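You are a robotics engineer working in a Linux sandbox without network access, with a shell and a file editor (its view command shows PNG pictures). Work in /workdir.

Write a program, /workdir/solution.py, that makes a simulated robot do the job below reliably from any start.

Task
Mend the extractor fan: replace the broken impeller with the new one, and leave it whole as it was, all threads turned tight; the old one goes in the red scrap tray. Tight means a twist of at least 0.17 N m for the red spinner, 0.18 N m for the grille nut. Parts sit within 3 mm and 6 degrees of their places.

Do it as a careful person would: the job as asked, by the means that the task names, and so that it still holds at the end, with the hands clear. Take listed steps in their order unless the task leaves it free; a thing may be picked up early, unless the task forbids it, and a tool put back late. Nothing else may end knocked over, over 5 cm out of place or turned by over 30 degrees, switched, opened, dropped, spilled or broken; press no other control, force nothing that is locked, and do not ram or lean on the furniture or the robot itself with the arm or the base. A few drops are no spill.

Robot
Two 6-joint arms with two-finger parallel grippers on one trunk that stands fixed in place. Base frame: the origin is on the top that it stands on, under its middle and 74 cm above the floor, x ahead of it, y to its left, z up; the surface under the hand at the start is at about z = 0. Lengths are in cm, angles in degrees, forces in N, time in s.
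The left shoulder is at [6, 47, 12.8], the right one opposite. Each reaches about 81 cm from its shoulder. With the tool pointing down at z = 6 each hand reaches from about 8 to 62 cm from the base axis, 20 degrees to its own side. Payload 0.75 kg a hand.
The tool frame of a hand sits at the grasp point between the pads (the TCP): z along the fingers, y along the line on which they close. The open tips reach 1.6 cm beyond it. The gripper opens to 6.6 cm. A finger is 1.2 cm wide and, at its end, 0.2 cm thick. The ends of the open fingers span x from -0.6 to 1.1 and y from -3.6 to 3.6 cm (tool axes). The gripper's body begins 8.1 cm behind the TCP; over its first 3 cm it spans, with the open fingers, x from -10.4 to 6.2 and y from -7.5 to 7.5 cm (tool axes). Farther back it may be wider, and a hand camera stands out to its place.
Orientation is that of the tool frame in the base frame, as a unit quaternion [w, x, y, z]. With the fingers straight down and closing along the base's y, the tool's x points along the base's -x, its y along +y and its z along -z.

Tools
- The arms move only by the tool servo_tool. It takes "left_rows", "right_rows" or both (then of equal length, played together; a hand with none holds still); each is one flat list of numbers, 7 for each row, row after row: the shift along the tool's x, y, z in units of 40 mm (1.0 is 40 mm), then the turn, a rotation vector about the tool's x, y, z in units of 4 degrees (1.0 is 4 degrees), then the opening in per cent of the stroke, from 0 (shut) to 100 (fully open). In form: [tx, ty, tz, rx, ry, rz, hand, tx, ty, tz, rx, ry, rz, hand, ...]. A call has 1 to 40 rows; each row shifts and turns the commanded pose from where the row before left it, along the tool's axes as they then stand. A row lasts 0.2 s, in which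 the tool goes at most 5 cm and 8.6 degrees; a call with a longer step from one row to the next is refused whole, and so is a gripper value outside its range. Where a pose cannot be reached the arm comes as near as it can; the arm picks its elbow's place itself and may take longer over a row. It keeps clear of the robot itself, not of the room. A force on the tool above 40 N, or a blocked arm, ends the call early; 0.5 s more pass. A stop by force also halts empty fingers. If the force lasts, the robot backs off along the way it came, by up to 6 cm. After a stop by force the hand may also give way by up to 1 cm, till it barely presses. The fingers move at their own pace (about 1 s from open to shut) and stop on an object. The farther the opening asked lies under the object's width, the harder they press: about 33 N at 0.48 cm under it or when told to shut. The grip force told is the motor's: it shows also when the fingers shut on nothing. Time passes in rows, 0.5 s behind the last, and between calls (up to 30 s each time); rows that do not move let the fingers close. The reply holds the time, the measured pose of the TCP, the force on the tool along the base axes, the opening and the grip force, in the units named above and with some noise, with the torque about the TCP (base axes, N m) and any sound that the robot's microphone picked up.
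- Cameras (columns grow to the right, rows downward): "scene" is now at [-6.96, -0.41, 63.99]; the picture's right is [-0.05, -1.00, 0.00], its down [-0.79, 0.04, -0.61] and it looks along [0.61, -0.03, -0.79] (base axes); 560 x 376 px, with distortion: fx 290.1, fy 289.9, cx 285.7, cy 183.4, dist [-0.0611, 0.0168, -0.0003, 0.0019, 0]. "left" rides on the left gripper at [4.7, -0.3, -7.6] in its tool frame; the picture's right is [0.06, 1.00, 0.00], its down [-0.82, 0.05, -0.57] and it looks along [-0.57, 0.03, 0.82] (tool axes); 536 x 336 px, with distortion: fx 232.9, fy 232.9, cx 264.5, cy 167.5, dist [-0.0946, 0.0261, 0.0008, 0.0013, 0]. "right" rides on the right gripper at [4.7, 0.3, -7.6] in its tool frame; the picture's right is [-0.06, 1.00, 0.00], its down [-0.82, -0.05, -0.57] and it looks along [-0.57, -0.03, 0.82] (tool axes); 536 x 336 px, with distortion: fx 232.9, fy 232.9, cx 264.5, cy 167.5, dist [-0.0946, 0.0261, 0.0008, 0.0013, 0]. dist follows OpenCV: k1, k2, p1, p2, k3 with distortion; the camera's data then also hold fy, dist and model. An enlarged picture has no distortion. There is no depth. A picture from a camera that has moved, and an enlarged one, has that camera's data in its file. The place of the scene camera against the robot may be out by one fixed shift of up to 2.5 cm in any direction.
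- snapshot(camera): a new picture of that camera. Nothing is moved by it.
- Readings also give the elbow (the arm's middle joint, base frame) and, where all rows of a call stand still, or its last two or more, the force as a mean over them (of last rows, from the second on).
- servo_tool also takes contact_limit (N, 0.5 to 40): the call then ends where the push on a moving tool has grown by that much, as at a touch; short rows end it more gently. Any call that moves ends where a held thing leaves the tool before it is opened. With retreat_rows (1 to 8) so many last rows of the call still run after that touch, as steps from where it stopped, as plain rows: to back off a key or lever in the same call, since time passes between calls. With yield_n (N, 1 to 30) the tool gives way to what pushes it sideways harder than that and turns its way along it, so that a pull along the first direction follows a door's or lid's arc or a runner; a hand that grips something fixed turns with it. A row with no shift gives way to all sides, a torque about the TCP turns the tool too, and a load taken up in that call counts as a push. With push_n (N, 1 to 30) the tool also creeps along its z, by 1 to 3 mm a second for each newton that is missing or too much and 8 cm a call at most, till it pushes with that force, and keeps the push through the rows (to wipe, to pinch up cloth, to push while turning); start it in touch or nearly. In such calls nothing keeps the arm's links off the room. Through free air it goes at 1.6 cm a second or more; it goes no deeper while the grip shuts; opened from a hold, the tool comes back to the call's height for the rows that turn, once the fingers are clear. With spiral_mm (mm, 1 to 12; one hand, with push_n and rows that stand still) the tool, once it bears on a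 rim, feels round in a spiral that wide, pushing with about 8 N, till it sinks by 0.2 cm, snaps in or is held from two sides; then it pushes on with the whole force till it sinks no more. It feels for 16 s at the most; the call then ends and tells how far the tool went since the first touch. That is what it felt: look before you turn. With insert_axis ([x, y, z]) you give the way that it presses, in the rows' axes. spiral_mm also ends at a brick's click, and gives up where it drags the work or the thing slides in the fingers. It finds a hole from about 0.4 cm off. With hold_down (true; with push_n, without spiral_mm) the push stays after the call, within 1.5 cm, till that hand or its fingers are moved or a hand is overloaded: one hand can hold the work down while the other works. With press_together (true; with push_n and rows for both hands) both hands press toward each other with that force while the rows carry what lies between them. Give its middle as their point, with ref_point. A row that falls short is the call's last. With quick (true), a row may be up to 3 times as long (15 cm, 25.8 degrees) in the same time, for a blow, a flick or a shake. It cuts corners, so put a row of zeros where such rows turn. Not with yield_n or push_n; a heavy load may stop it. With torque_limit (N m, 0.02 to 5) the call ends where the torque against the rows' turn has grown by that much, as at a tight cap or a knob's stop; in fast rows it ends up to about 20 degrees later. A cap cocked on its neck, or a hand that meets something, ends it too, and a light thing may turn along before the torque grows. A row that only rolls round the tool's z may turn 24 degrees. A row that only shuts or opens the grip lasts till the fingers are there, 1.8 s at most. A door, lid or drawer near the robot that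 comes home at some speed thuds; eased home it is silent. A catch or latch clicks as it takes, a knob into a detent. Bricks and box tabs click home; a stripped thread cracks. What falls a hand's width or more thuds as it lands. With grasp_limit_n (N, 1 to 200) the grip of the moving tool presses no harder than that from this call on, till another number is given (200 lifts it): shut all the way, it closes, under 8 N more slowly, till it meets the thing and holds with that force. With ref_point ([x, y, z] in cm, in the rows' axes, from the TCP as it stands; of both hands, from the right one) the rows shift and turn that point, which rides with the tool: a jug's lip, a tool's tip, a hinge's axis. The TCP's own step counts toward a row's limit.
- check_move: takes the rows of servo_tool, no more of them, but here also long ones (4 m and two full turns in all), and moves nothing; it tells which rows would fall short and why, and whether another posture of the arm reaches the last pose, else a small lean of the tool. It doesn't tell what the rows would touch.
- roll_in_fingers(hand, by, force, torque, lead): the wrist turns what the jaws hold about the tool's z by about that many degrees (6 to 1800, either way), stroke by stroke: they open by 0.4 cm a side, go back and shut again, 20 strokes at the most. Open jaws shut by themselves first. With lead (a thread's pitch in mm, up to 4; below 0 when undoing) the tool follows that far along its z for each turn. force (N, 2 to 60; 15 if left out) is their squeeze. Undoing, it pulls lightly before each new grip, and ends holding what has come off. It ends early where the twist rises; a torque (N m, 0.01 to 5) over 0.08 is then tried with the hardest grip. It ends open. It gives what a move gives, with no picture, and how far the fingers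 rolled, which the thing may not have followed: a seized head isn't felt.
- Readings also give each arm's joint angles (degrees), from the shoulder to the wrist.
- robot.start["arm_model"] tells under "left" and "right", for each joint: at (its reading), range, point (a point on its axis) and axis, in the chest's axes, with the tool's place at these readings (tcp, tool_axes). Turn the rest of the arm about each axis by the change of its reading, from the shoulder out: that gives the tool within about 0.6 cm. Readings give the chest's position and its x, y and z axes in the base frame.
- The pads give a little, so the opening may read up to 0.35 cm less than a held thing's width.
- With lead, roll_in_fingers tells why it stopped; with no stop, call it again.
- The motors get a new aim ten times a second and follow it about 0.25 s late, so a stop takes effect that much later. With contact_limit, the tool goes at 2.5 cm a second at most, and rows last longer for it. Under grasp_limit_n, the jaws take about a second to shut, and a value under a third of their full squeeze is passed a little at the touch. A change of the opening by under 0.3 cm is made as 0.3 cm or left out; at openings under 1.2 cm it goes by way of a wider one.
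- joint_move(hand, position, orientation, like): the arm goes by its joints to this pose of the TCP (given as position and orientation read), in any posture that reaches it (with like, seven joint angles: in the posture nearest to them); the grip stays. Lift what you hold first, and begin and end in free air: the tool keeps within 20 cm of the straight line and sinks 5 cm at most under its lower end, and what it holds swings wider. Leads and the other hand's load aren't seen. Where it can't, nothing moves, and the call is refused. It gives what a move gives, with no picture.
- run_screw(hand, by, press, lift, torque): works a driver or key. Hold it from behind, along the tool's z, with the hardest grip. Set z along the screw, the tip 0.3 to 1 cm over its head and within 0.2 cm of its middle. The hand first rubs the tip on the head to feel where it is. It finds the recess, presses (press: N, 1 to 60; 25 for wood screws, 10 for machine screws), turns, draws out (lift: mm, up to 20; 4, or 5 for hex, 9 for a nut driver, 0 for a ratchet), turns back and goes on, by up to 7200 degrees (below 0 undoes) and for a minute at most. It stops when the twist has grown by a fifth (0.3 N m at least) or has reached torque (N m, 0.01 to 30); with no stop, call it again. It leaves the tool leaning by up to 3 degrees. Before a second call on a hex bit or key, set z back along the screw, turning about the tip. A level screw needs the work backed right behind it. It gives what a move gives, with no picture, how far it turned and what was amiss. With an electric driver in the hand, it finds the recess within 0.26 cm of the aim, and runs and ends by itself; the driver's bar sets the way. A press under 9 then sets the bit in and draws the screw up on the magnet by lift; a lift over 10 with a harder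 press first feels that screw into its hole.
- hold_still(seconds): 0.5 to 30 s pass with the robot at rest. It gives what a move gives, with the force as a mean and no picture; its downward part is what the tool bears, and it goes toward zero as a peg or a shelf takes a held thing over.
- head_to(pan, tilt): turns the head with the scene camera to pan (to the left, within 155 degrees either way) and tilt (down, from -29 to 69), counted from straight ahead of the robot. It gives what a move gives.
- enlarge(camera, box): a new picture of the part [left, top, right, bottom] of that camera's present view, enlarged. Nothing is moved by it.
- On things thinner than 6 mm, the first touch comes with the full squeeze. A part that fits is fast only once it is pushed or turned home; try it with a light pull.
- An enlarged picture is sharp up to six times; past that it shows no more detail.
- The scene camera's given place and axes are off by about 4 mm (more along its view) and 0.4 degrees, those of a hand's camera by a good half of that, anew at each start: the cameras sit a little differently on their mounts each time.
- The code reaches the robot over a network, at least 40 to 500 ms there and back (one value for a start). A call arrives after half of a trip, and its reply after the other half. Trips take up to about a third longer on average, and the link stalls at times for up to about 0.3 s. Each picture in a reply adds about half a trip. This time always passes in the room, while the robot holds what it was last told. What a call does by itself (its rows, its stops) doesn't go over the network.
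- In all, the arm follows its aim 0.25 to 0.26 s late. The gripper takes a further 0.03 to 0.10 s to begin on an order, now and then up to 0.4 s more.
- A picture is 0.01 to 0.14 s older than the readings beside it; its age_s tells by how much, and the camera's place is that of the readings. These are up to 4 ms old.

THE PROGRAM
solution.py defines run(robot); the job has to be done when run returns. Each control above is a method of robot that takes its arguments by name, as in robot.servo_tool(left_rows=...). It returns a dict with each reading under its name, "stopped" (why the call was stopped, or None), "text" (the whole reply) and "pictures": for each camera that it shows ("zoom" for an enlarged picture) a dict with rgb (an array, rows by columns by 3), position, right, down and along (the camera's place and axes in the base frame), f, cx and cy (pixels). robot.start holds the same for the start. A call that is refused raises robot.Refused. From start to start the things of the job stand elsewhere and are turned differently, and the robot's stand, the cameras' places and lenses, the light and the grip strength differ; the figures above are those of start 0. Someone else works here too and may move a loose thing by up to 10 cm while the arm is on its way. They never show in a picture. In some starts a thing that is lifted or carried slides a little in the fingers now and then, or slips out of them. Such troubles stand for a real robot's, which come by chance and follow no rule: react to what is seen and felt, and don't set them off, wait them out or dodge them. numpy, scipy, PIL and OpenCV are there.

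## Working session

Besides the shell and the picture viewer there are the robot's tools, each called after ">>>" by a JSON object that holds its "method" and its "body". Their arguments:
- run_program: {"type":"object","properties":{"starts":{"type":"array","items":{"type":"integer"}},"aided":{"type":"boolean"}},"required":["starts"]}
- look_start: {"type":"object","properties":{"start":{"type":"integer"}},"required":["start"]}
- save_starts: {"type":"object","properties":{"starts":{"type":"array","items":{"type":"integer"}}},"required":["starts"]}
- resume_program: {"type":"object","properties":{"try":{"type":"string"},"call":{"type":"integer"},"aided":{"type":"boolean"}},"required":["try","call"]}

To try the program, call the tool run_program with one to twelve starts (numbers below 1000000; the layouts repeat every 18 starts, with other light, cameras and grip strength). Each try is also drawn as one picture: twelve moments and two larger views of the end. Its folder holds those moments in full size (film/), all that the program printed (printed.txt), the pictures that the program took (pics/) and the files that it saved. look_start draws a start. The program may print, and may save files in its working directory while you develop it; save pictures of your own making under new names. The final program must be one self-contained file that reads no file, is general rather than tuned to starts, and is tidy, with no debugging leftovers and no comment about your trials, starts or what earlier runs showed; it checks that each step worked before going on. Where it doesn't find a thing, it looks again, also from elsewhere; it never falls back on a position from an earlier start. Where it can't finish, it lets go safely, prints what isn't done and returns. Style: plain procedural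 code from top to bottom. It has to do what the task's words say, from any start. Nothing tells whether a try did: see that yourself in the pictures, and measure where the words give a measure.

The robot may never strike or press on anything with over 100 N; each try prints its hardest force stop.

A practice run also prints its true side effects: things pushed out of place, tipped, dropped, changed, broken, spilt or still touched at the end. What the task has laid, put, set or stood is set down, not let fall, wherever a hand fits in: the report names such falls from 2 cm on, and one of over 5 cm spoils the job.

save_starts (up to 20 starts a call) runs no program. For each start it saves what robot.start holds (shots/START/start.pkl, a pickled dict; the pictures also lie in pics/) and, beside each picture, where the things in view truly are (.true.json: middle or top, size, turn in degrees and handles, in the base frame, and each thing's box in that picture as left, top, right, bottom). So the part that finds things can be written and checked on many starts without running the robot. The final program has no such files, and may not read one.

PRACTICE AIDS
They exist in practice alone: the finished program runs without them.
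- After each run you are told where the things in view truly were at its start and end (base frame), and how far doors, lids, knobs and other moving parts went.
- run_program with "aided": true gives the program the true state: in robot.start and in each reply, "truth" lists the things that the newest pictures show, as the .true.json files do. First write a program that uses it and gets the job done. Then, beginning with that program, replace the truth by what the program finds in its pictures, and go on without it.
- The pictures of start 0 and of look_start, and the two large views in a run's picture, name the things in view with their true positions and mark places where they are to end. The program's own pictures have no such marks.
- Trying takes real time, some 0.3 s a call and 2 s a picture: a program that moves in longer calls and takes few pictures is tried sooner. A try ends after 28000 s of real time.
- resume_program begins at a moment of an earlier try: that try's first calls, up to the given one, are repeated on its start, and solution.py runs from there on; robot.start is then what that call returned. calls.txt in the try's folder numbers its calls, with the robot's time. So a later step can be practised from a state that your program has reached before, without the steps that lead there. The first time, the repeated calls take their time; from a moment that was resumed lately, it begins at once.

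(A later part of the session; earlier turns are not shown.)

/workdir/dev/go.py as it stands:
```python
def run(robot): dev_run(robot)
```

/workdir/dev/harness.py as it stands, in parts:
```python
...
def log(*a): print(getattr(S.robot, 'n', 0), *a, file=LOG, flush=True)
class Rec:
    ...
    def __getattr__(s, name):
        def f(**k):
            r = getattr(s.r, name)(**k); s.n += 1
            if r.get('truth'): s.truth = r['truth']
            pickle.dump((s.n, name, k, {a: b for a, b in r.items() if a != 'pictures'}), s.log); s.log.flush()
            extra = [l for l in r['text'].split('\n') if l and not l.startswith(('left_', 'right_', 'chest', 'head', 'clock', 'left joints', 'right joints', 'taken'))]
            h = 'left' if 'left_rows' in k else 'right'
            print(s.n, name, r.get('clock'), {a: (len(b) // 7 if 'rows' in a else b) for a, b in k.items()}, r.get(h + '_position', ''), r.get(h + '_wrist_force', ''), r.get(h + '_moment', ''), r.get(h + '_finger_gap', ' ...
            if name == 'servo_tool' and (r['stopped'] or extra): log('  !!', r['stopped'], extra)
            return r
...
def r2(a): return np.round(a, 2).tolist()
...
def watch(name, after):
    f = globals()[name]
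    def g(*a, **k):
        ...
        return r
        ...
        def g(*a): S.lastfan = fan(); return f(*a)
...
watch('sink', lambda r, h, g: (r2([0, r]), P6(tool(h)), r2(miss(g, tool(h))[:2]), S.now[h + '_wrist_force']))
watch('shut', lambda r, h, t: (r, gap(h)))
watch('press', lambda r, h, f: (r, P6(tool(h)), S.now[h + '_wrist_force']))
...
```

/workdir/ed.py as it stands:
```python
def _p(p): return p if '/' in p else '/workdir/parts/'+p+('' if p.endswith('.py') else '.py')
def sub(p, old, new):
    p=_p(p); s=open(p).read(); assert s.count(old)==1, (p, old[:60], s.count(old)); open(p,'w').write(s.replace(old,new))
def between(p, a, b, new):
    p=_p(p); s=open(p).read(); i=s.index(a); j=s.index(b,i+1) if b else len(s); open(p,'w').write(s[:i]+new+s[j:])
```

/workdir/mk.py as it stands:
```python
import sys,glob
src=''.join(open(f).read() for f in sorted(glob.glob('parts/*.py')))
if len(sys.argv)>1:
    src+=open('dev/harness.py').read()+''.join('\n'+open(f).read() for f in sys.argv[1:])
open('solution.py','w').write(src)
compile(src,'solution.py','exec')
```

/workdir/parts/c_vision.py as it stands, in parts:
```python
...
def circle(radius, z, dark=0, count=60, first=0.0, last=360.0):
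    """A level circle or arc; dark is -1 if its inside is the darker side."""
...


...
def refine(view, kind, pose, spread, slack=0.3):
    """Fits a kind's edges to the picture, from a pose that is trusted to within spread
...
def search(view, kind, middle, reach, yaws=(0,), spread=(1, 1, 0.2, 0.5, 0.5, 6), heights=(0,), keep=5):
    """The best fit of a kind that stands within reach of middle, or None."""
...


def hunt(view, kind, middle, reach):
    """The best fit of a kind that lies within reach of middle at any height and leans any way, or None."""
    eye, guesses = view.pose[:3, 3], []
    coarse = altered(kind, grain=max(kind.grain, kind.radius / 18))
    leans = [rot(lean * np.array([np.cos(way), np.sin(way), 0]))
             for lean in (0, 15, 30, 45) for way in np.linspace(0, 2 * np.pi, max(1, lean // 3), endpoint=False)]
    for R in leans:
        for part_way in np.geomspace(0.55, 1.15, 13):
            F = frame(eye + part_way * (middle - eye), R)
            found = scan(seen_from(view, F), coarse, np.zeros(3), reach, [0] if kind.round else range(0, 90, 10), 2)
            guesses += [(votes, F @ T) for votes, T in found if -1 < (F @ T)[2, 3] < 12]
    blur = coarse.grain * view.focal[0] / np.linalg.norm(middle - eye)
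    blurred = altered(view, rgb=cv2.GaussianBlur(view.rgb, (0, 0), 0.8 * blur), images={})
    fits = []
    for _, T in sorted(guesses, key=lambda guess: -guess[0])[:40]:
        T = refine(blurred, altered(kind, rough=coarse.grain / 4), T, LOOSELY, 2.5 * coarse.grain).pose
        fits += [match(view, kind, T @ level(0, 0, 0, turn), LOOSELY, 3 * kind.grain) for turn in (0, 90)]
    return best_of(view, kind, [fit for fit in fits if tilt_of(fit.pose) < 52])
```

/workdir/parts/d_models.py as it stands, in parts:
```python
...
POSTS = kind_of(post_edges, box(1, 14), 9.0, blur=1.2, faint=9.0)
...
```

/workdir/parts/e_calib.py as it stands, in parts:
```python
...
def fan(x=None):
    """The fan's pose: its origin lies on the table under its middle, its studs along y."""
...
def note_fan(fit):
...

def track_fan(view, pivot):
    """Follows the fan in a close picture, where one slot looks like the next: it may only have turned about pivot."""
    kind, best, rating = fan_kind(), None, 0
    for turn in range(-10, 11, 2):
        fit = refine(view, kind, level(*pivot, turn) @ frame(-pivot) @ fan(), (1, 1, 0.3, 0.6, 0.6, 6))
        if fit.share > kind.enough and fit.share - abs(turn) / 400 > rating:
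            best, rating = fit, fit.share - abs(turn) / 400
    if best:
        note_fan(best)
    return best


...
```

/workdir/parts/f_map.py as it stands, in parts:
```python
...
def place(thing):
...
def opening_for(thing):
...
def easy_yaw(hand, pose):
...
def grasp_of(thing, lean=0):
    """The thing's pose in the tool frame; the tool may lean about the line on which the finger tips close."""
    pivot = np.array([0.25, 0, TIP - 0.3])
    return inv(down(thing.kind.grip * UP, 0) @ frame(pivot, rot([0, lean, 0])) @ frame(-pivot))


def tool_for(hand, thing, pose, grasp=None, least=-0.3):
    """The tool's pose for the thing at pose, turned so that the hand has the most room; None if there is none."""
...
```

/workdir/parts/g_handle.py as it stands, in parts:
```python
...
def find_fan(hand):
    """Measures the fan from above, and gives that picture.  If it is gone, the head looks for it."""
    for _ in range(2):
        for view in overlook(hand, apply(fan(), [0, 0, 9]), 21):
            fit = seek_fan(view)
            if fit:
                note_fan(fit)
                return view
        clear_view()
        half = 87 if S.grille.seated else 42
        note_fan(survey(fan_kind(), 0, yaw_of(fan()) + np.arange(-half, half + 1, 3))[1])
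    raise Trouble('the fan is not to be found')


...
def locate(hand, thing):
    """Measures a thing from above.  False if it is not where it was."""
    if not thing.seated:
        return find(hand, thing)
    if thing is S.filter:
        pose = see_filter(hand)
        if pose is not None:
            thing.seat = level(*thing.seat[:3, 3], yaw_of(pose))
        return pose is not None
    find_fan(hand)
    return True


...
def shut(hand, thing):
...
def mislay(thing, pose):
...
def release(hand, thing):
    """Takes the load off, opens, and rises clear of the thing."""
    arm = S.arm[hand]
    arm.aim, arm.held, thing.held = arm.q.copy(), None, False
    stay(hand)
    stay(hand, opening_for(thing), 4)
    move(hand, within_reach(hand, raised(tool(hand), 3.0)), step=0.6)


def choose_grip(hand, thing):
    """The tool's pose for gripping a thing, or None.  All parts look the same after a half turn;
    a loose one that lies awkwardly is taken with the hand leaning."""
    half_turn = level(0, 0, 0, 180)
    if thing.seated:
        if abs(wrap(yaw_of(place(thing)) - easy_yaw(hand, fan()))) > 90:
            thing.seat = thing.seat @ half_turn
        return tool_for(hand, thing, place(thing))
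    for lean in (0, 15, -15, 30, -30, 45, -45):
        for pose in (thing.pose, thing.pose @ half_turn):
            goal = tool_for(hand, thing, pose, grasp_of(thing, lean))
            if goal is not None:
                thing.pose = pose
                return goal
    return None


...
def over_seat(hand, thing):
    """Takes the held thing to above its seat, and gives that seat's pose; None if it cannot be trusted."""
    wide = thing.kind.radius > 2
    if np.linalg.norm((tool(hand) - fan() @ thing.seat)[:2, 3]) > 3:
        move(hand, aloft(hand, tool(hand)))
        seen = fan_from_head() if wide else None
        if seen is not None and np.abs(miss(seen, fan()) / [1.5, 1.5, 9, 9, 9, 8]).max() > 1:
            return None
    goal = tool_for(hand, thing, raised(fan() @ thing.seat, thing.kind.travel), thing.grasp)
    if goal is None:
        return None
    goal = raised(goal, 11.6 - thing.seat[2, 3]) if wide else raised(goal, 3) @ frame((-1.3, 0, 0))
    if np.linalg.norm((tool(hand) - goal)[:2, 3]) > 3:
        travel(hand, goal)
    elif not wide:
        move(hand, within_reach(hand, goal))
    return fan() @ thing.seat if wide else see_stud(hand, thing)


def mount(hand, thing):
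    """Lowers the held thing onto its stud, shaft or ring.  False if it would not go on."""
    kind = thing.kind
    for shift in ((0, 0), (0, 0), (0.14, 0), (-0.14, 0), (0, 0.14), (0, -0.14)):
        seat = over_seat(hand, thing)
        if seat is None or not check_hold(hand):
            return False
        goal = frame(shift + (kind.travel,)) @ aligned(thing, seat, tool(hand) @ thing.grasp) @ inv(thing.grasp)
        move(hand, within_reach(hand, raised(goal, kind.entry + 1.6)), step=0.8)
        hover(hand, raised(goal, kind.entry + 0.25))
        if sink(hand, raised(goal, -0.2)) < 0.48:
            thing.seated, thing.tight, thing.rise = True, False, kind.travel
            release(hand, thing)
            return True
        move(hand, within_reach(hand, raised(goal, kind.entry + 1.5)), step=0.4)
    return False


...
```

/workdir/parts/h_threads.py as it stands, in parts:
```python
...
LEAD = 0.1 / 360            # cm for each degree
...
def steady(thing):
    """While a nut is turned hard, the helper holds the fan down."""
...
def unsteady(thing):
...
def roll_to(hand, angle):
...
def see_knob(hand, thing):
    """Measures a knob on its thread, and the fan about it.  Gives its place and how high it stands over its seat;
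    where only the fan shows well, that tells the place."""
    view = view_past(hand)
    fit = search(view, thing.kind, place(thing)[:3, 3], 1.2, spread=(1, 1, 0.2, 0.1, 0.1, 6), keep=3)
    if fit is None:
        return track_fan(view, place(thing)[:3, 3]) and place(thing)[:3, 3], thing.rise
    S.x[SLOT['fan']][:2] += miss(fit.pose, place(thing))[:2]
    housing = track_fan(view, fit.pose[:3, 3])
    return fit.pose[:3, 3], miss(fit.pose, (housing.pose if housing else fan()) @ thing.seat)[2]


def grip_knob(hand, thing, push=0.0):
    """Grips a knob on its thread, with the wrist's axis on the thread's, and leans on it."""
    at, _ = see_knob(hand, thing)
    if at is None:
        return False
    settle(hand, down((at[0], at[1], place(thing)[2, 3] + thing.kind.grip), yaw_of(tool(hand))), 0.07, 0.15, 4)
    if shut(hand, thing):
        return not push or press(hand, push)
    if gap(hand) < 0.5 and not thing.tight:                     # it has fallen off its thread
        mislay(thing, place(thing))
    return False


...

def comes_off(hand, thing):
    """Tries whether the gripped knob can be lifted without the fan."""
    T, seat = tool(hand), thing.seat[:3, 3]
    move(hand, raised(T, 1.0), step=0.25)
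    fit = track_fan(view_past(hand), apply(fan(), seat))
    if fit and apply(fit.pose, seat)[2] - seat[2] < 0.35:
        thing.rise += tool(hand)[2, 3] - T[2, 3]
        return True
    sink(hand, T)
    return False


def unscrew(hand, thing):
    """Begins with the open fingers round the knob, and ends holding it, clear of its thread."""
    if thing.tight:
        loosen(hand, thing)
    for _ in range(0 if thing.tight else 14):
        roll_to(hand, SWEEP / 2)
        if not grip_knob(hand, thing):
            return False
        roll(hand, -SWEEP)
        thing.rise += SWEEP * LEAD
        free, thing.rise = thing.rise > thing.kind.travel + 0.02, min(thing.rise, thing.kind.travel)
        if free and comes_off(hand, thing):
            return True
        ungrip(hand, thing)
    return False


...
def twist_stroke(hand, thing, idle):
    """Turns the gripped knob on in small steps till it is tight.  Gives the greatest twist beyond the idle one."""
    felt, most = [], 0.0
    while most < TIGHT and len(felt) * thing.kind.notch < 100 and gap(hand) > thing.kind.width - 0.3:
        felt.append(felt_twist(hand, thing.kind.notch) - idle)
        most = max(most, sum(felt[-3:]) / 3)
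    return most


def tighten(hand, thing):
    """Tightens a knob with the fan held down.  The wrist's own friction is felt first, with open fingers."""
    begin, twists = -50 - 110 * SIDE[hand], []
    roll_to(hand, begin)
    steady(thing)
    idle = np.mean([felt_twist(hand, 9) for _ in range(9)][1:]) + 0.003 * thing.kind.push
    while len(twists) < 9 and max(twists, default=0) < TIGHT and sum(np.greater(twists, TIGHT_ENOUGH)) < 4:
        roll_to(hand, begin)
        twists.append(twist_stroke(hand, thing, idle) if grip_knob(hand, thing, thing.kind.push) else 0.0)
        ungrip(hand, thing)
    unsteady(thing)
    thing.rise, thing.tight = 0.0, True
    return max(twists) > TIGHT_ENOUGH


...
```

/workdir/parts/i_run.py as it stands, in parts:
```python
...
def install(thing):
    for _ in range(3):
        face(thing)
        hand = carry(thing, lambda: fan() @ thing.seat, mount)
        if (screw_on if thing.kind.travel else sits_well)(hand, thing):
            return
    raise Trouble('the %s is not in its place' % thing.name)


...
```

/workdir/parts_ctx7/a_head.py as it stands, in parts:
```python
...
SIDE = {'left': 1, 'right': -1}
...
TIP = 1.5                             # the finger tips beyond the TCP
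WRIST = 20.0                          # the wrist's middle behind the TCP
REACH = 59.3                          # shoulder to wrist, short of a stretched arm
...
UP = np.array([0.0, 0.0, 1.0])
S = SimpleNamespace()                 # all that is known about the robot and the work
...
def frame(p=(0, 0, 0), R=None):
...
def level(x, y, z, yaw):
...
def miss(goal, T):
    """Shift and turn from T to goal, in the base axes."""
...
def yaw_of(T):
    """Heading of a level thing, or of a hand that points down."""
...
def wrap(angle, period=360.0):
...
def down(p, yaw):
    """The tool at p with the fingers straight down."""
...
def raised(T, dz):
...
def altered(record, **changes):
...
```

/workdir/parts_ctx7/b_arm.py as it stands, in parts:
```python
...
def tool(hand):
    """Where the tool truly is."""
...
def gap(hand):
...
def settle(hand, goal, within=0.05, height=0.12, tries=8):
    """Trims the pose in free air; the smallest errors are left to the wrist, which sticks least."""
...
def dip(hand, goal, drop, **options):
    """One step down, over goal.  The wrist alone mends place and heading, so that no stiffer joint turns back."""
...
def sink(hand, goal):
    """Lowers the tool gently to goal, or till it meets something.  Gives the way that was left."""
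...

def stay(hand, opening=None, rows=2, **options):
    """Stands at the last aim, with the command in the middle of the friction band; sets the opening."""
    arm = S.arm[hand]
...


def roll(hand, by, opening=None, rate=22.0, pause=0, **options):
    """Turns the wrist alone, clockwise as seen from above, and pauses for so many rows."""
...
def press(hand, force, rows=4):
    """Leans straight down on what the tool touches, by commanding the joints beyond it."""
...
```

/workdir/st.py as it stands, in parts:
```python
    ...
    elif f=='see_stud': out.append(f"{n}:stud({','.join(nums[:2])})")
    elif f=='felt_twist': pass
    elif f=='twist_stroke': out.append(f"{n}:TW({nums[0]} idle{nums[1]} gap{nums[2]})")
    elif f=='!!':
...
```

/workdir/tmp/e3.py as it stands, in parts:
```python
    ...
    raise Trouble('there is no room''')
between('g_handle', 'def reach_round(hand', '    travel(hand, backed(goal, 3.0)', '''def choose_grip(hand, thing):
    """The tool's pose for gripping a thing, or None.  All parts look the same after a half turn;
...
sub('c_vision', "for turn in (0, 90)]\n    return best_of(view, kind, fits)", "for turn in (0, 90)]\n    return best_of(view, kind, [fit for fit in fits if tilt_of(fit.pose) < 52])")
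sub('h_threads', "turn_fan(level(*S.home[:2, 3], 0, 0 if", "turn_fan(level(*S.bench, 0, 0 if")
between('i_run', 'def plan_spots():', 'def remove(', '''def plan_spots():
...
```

```bash
cd /workdir; cat > tmp/e5.py <<'EOF'
from ed import *
sub('a_head', "WRIST = 20.0 ", "PAD = 0.25                            # the middle of a finger's pad, along the tool's x\nWRIST = 20.0 ")
sub('f_map', "np.array([0.25, 0, TIP - 0.3])", "np.array([PAD, 0, TIP - 0.3])")
sub('g_handle', '''            if fit:
                note_fan(fit)
                return view
''', '''            if fit:
                note_fan(fit if S.grille.seated else by_studs(view, fit))
                return view
''')
sub('e_calib', "def track_fan(", '''def by_studs(view, fit):
    """The open fan is square; only its studs tell which way round it stands."""
    turned = fit.pose @ level(0, 0, 0, 90)
    shares = [refine(view, POSTS, pose, (0.15, 0.15, 0.05, 0.1, 0.1, 1), 0.25).share for pose in (fit.pose, turned)]
    return altered(fit, pose=turned) if shares[1] > shares[0] + 0.15 else fit


def track_fan(''')
sub('g_handle', "        if pose is not None:\n            thing.seat = level(*thing.seat[:3, 3], yaw_of(pose))\n", "        if pose is not None and abs(wrap(yaw_of(pose) - yaw_of(thing.seat), 180)) > 10:\n            thing.seat = level(*thing.seat[:3, 3], yaw_of(pose))\n")
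between('g_handle', 'def choose_grip(hand', "    for lean in (0, 15", '''def seat_for(hand, thing):
    """A thing's place in the fan.  All parts look the same after a half turn; the hand gets the easier one."""
    if abs(wrap(yaw_of(fan() @ thing.seat) - easy_yaw(hand, fan()))) > 90:
        thing.seat = thing.seat @ level(0, 0, 0, 180)
    return fan() @ thing.seat


def choose_grip(hand, thing):
    """The tool's pose for gripping a thing, or None.  A loose one that lies awkwardly is taken with the hand leaning."""
    if thing.seated:
        return tool_for(hand, thing, raised(seat_for(hand, thing), thing.rise))
''')
sub('g_handle', "thing.pose @ half_turn):", "thing.pose @ level(0, 0, 0, 180)):")
sub('g_handle', "raised(fan() @ thing.seat, thing.kind.travel), thing.grasp)", "raised(seat_for(hand, thing), thing.kind.travel), thing.grasp)")
sub('i_run', "lambda: fan() @ thing.seat, mount)", "lambda: seat_for(S.main, thing), mount)")
sub('g_handle', "    stay(hand, opening_for(thing), 4)\n", "    stay(hand, max(arm.opening, opening_for(thing)), 4)\n")
sub('h_threads', "place(thing)[:3, 3], 1.2, spread", "place(thing)[:3, 3], 1.8, spread")
between('h_threads', 'def grip_knob(', 'def comes_off(', '''def grip_knob(hand, thing, push, aside=0.0):
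    """Grips a knob on its thread and leans on it.  The wrist's axis is on the thread's, or so far aside."""
    at, _ = see_knob(hand, thing)
    if at is None:
        return False
    goal = down((at[0], at[1], place(thing)[2, 3] + thing.kind.grip), yaw_of(tool(hand))) @ frame((-aside, 0, 0))
    settle(hand, goal, 0.07, 0.15, 4)
    if shut(hand, thing):
        return not push or press(hand, push)
    if gap(hand) < 0.5 and not thing.tight:                     # it has fallen off its thread
        mislay(thing, place(thing))
    return False


def ungrip(hand, thing):
    stay(hand, thing.kind.width + 2.6, 3)


def loosen(hand, thing):
    """The first half turn, with the fan held down.  Short strokes keep the hand's motor away from the helper."""
    for stroke in range(2):
        roll_to(hand, 45 - 110 * SIDE[hand])
        if stroke == 0:
            steady(thing)
        thing.tight = not (grip_knob(hand, thing, thing.kind.push, PAD) and roll(hand, -95, rate=6))
        ungrip(hand, thing)
        if thing.tight:
            break
        thing.rise += 95 * LEAD
    unsteady(thing)


''')
sub('h_threads', "        if not grip_knob(hand, thing):\n", "        if not grip_knob(hand, thing, thing.kind.push):\n")
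sub('h_threads', "gap(hand) > thing.kind.width - 0.3:", "gap(hand) > thing.kind.width - 0.2:")
sub('h_threads', "if grip_knob(hand, thing, thing.kind.push) else 0.0)", "if grip_knob(hand, thing, thing.kind.push, PAD) else 0.0)")
EOF
python3 -c "import sys; sys.path.insert(0,'.'); exec(open('tmp/e5.py').read())"; python3 st.py 025_start145 8 8 | cut -c1-2500;  python3 st.py 025_start146 8 9 | cut -c1-2500; python3 st.py 025_start143 6 6 | cut -c1-1500
```

```text
639 ===== 8 install filter
 644:spy(2.5,ok 34.02,17.42,0.7) 646:spy(1.5,ok 33.97,17.32,0.7) T(34.1,17.3 z0.7 y180 t0) 655:TAKE T(33.7,17.4 z1.6 y-180 t1)
 660:hold(ok 0.01,-0.01,-2.2,-0.03,-6.88 gap1.28) 671:hover(-0.01,0.06,-0.01) 673:sink(0.6 d-0.04,0.08 F7.8) 675:hold(NO -0.02,-0.02,-2.23,0.73,-13.1 gap1.28) 675:MOUNT-FAIL T(31.5,0.4 z8.9 y63 t4)
 675:SET_DOWN-FAIL T(31.5,0.4 z8.9 y63 t4)
 675:SET_DOWN-FAIL T(31.5,0.4 z8.9 y63 t4)
 675:SET_DOWN-FAIL T(31.5,0.4 z8.9 y63 t4)
 675:SET_DOWN-FAIL T(31.5,0.4 z8.9 y63 t4)
 675:SET_DOWN-FAIL T(31.5,0.4 z8.9 y63 t4)
 675:SET_DOWN-FAIL T(31.5,0.4 z8.9 y63 t4)
 675:SET_DOWN-FAIL T(31.5,0.4 z8.9 y63 t4)
 677:hold(NO -0.01,-0.0,-2.17,0.09,-13.18 gap1.28) 683:sink(1.34 d0.05,0.32 F18.8) 686:SET_DOWN T(31.7,25.8 z0.7 y-179 t0)
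 690:spy(2.5,ok 31.68,25.95,0.7) 692:spy(1.5,ok 31.65,25.87,0.7) T(31.7,25.8 z0.7 y-179 t0) 706:TAKE T(31.7,25.7 z2.3 y-179 t0)
 711:hold(ok -0.01,-0.04,-2.5,-0.25,-1.65 gap1.28) 721:hover(0.07,-0.05,0.19) 723:sink(0.52 d-0.01,0.12 F2.2) 725:hold(ok -0.02,-0.0,-2.51,1.73,-4.75 gap1.29) 731:hover(0.02,0.03,0.11) 736:MOUNT T(31.6,0.4 z7.2 y64 t0)
 738:SEE_FILTER T(31.6,0.4 z7.2 y64 t0)


653 ===== 8 install filter
 657:spy(2.5,ok -1.1,29.83,0.0) 659:spy(1.5,ok -1.14,30.01,0.2) T(-1.1,29.9 z0.0 y90 t0) 663:unsettled(-0.18,0.13,-0.06) 673:TAKE T(-1.2,29.9 z1.6 y90 t0)
 678:hold(ok -0.1,-0.04,-2.34,-0.93,-1.57 gap1.28) 688:hover(0.01,-0.03,-0.0) 690:sink(0.72 d-0.1,0.05 F0.4) 692:hold(ok -0.07,-0.01,-2.41,-0.15,-5.12 gap1.28) 706:hover(-0.05,-0.0,0.02) 708:sink(0.68 d-0.13,0.13 F8.9) 710:hold(ok -0.06,0.01,-2.43,1.11,-5.8 gap1.28) 717:hover(0.02,-0.03,0.05) 719:sink(0.66 d-0.06,0.1 F10.1) 721:hold(ok 0.01,0.02,-2.36,1.66,-5.69 gap1.28) 732:hover(0.1,-0.07,-0.07) 734:sink(0.49 d-0.04,0.1 F16.0) 736:hold(ok 0.07,0.01,-2.61,1.05,-7.21 gap1.28) 743:hover(-0.01,-0.01,0.14) 745:sink(0.68 d0.05,-0.01 F0.2) 747:hold(ok 0.09,0.05,-2.69,2.15,-6.68 gap1.28) 753:hover(-0.03,0.0,-0.0) 755:sink(0.68 d-0.04,0.08 F8.5) 756:MOUNT-FAIL T(34.5,12.4 z9.0 y92 t1)
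 758:hold(NO 0.1,0.07,-2.59,3.02,-7.49 gap1.3) 763:sink(1.44 d0.07,0.14 F11.2) 766:SET_DOWN T(29.3,-3.8 z0.7 y179 t0)
 768:seek(0.98|-0.13,-0.24,3.15) 770:spy(2.5,ok 29.52,-3.73,0.7) 772:spy(1.5,ok 29.41,-3.68,0.77) T(29.3,-3.8 z0.7 y179 t0) 782:TAKE T(29.3,-3.8 z2.2 y180 t0)
 787:hold(ok -0.14,-0.02,-2.75,-0.09,-5.36 gap1.28) 788:STOP[pped in row 4 (left hand): the held thing left the tool; the commanded pose is] 788 DROPPED filter [34.4, 12.36, 11.59, -84.18, 5.48] 0.0 T[filt [34.0, 12.2] z7.2 y95.0 t4]
 792:spy(2.5,NO 34.33,12.76,0.7) T(34.0,12.2 z7.2 y95 t4) 792:spy(14,NO 34.33,12.76,0.7) T(34.0,12.2 z7.2 y95 t4) 792:SPY_FALLEN T(34.0,12.2 z7.2 y95 t4)
 792:REACH_ROUND-FAIL T(34.0,12.2 z7.2 y95 t4)
 792:TAKE-FAIL T(34.0,12.2 z7.2 y95 t4)
 794:spy(2.5,ok 34.16,12.5,8.07) 796:spy(1.5,ok 33.98,12.37,7.66) T(34.0,12.2 z7.2 y95 t4) 803:TAKE T(33.8,12.3 z8.9 y95 t5)
 805:hold(ok -0.09,0.0,-2.26,0.85,1.49 gap1.28) 809:sink(1.5 d0.09,-0.19 F1.3) 812:SET_DOWN T(29.6,-4.2 z0.7 y-180 t0)
 816:spy(2.5,ok 29.75,-4.07,0.7) 818:spy(1.5,ok 29.65,-4.02,0.81) T(29.6,-4.2 z0.7 y-180 t0) 829:TAKE T(29.6,-4.4 z1.9 y-180 t0)
 834:hold(ok -0.04,-0.04,-2.37,-0.74,-1.61 gap1.28) 845:hover(-0.1,0.01,-0.1) 848:sink(0.51 d-0.06,0.05 F10.4) 850:hold(ok -0.01,0.01,-2.43,1.53,-6.25 gap1.28) 856:hover(-0.0,-0.03,0.09) 858:sink(0.24 d-0.06,0.09 F8.1) 861:MOUNT T(34.4,12.2 z7.2 y95 t0)
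 863:SEE_FILTER T(34.4,12.2 z7.2 y95 t0)
 
863 ===== 9 install grille
 867:spy(2.5,ok 7.47,15.03,0.0) 869:spy(1.5,ok 7.37,15.14,0.1) T(7.3,15.0 z0.0 y90 t0) 883:STOP[pped in row 6 (left hand): the held thing left the tool; the commanded pose is] 883 DROPPED grille [7.43, 14.88, 5.98, 0.73, 0.59] 0.0 T[gril [7.5, 14.7] z0.0 y90.0 t0]
 887:spy(2.5,ok 7.67,14.68,0.0) 889:spy(1.5,ok 7.54,14.86,0.09) T(7.5,14.7 z0.0 y90 t0) 897:TAKE T(7.5,14.7 z5.1 y90 t0)
 899:hold(ok -0.08,-0.02,-4.76,0.19,0.78 gap1.71) 902:sink(1.57 d0.07,0.02 F0.7) 905:SET_DOWN T(24.5,-6.1 z0.7 y90 t0)
 909:spy(2.5,ok 24.75,-6.04,0.7) 911:spy(1.5,ok 24.67,-5.98,0.78) T(24.5,-6.1 z0.7 y90 t0) 918:sink(0.25 d-0.0,0.03 F2.1) 924:TAKE T(24.5,-5.9 z1.8 y90 t1)
 929:hold(ok 0.05,-0.04,-4.4,-0.22,-0.26 gap1.71) 940:hover(-0.0,-0.03,0.21) 944:sink(0.23 d0.01,0.04 F4.3) 947:MOUNT T(34.5,12.2 z7.2 y95 t0)


429 ===== 6 install new impeller
 434:spy(2.5,ok 27.63,-6.4,0.7) 437:spy(1.5,ok 27.6,-6.36,0.46) 442:TAKE
 445:MOUNT-FAIL
 448:hold(NO 0.37,0.09,-2.87,0.06,-15.09 gap3.08) 452:sink(1.27 d0.08,-0.34 F-0.7) 455:SET_DOWN
 459:spy(2.5,ok 23.9,-3.34,0.7) 462:spy(1.5,ok 23.85,-3.31,0.72) 472:TAKE
 478:hold(ok 0.4,0.08,-3.38,0.14,0.04 gap2.87) 485:hover(0.01,-0.02,-0.05) 496:MOUNT
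```

```bash
cd /workdir; cat > tmp/fm.py <<'EOF'
import re,glob,sys
import numpy as np
np.set_printoptions(suppress=True,precision=2,linewidth=200)
step,name=sys.argv[1],sys.argv[2]
for d in sorted(glob.glob('runs/02[35]_*')):
    k=-1; off=None; out=[]
    for l in open(d+'/log.txt'):
        l=l.replace('np.float64','').replace('np.','').rstrip(); w=l.split()
        if '=====' in l: k=w[2]; continue
        if k!=step or len(w)<2 or not w[0].isdigit() or int(w[0])>1100: continue
        T=re.findall(r"T\[\w+ \[(.*?)\] z(\S+) y(\S+) t(\d+)",l)
        if w[1]=='seek_fan' and 'scene' not in l and T:
            m=re.search(r'\[([-0-9.]+), ([-0-9.]+), ([-0-9.]+)\]\)',l)
            if m: off=np.array(eval(T[0][0]))-[float(m[1]),float(m[2])]
        if w[1]=='check_hold' and T and off is not None and name in l:
            e=eval(re.findall(r"\[[^\[]*\]",l)[-1]); g=eval(re.findall(r"\[[^\[]*\]",l)[0])
            if e[2]>9: out.append('e%s z%.2f ry%.0f'%(np.array(eval(T[0][0]))-off-e[:2],float(T[0][1])-e[2],g[4]))
        if w[1]=='sink' and out and len(out[-1])<32:
            n=re.findall(r'-?\d+\.?\d*',l.split('sink')[1]); out[-1]+='   =>%s d%s,%s'%(n[1],n[7],n[8])
    print(d[-3:],' | '.join(out[:3]).replace('0.','.'))
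EOF
python3 tmp/fm.py 8 filt
```

```text
111 e[-.05 -.02] z-.10 ry-2   =>.42 d-.07,.26
112 
113 e[ .12 -.01] z-.13 ry-1   =>.32 d-.03,.07
114 e[-.02  .02] z.04 ry-2   =>.25 d-.04,.05
116 e[-.06 -.08] z.00 ry-1   =>.33 d-.08,.04
117 e[.02 .01] z-.09 ry-1   =>.29 d-.02,.08
118 e[.11 .07] z-.03 ry-1   =>.43 d.08,.05
119 
121 e[ .01 -.04] z-.13 ry-2   =>.46 d.0,.07
123 e[.06 .05] z.02 ry-2   =>.2 d-.03,.13
124 e[ .09 -.09] z.00 ry-1   =>.17 d.01,.06
125 e[.01 .04] z-.11 ry-2   =>.2 d-.0,.1
138 e[-.03  .14] z.02 ry-0   =>.19 d-.0,.04
139 e[-.01  .07] z-.02 ry-2   =>.32 d-.04,.2
140 e[.09 .04] z-.06 ry-1   =>.16 d-.01,.01
141 e[.03 .03] z-.03 ry-2   =>.3 d-.02,.04
142 e[ .06 -.15] z.01 ry-2   =>.29 d-.01,.03
143 e[.03 .12] z-.15 ry-1   =>.22 d.06,.06
144 e[.13 .12] z.00 ry0   =>.41 d.04,.04
145 e[.   .04] z-.25 ry-7   =>.6 d-.04,.08 | e[ .06 -.13] z-.34 ry-13   =>1.34 d.05,.32 | e[.03 .1 ] z-.06 ry-2   =>.52 d-.01,.12
146 e[.17 .09] z-.34 ry-2   =>.72 d-.1,.05 | e[ .15 -.03] z.01 ry-5   =>.68 d-.13,.13 | e[ .17 -.06] z-.22 ry-6   =>.66 d-.06,.1
147 e[-.   -.09] z-.10 ry-1   =>.29 d-.02,.07
148 e[.13 .05] z-.29 ry0   =>.36 d.01,.08
149 e[.04 .12] z.03 ry-2   =>.53 d-.16,.17
```

```bash
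cd /workdir; cat > tmp/e6.py <<'EOF'
from ed import *
sub('b_arm', "def stay(hand", '''def wiggle(hand, goal):
    """Circles about goal with a light push, so that a rim that has caught slides in."""
    for shift in list(circle(0.3, 0, count=11, last=440)[:, :3]) + [0 * UP] * 2:
        dip(hand, frame(shift) @ goal, np.clip(-miss(goal, tool(hand))[2], 0, 0.45), free=False)
    S.arm[hand].aim = S.arm[hand].q.copy()


def stay(hand''')
sub('g_handle', '''        if sink(hand, raised(goal, -0.2)) < 0.48:
''', '''        left = sink(hand, raised(goal, -0.2))
        if thing is S.filter:
            wiggle(hand, raised(goal, -0.2))
        if left < 0.48 or thing is S.filter:
''')
EOF
python3 -c "import sys; sys.path.insert(0,'.'); exec(open('tmp/e6.py').read())"
python3 - <<'EOF'
s=open('/workdir/dev/harness.py').read()
s=s.replace("            if r.get('truth'): s.truth = r['truth']\n","            if r.get('truth'): s.truth = r['truth']\n            if s.n == 1900: raise RuntimeError('too many calls')\n")
s=s.replace("watch('shut',","watch('wiggle', lambda r, h, g: (r2(miss(g, tool(h))), S.now[h + '_wrist_force']))\nwatch('by_studs', lambda r, v, f: r is not f)\nwatch('shut',")
open('/workdir/dev/harness.py','w').write(s)
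s=open('/workdir/st.py').read()
s=s.replace("    elif f=='felt_twist': pass\n","    elif f=='felt_twist' or f=='by_studs' and 'False' in l: pass\n    elif f=='wiggle': out.append(f'{n}:wiggle({\",\".join(nums[:3])} F{nums[-1]})')\n")
open('/workdir/st.py','w').write(s)
EOF
OMP_NUM_THREADS=1 timeout 570 python3 mock.py 0 3 9 11 2>&1 | sed 's/held=0.[0-9]([^)]*)//' | cut -c1-260; python3 mk.py dev/go.py
```

```text
0 ok calls 733 t 1646 pole=3.8 hands=3.7 j5=49.9 body=3.2 
3 ok calls 732 t 1652 j5=46.3 pole=4.7 hands=3.7 body=0.8 
9 ok calls 696 t 1576 pole=3.9 hands=3.6 j5=41.1 body=3.2 
11 ok calls 733 t 1651 pole=5.6 hands=3.7 j5=44.1 body=3.2 
```

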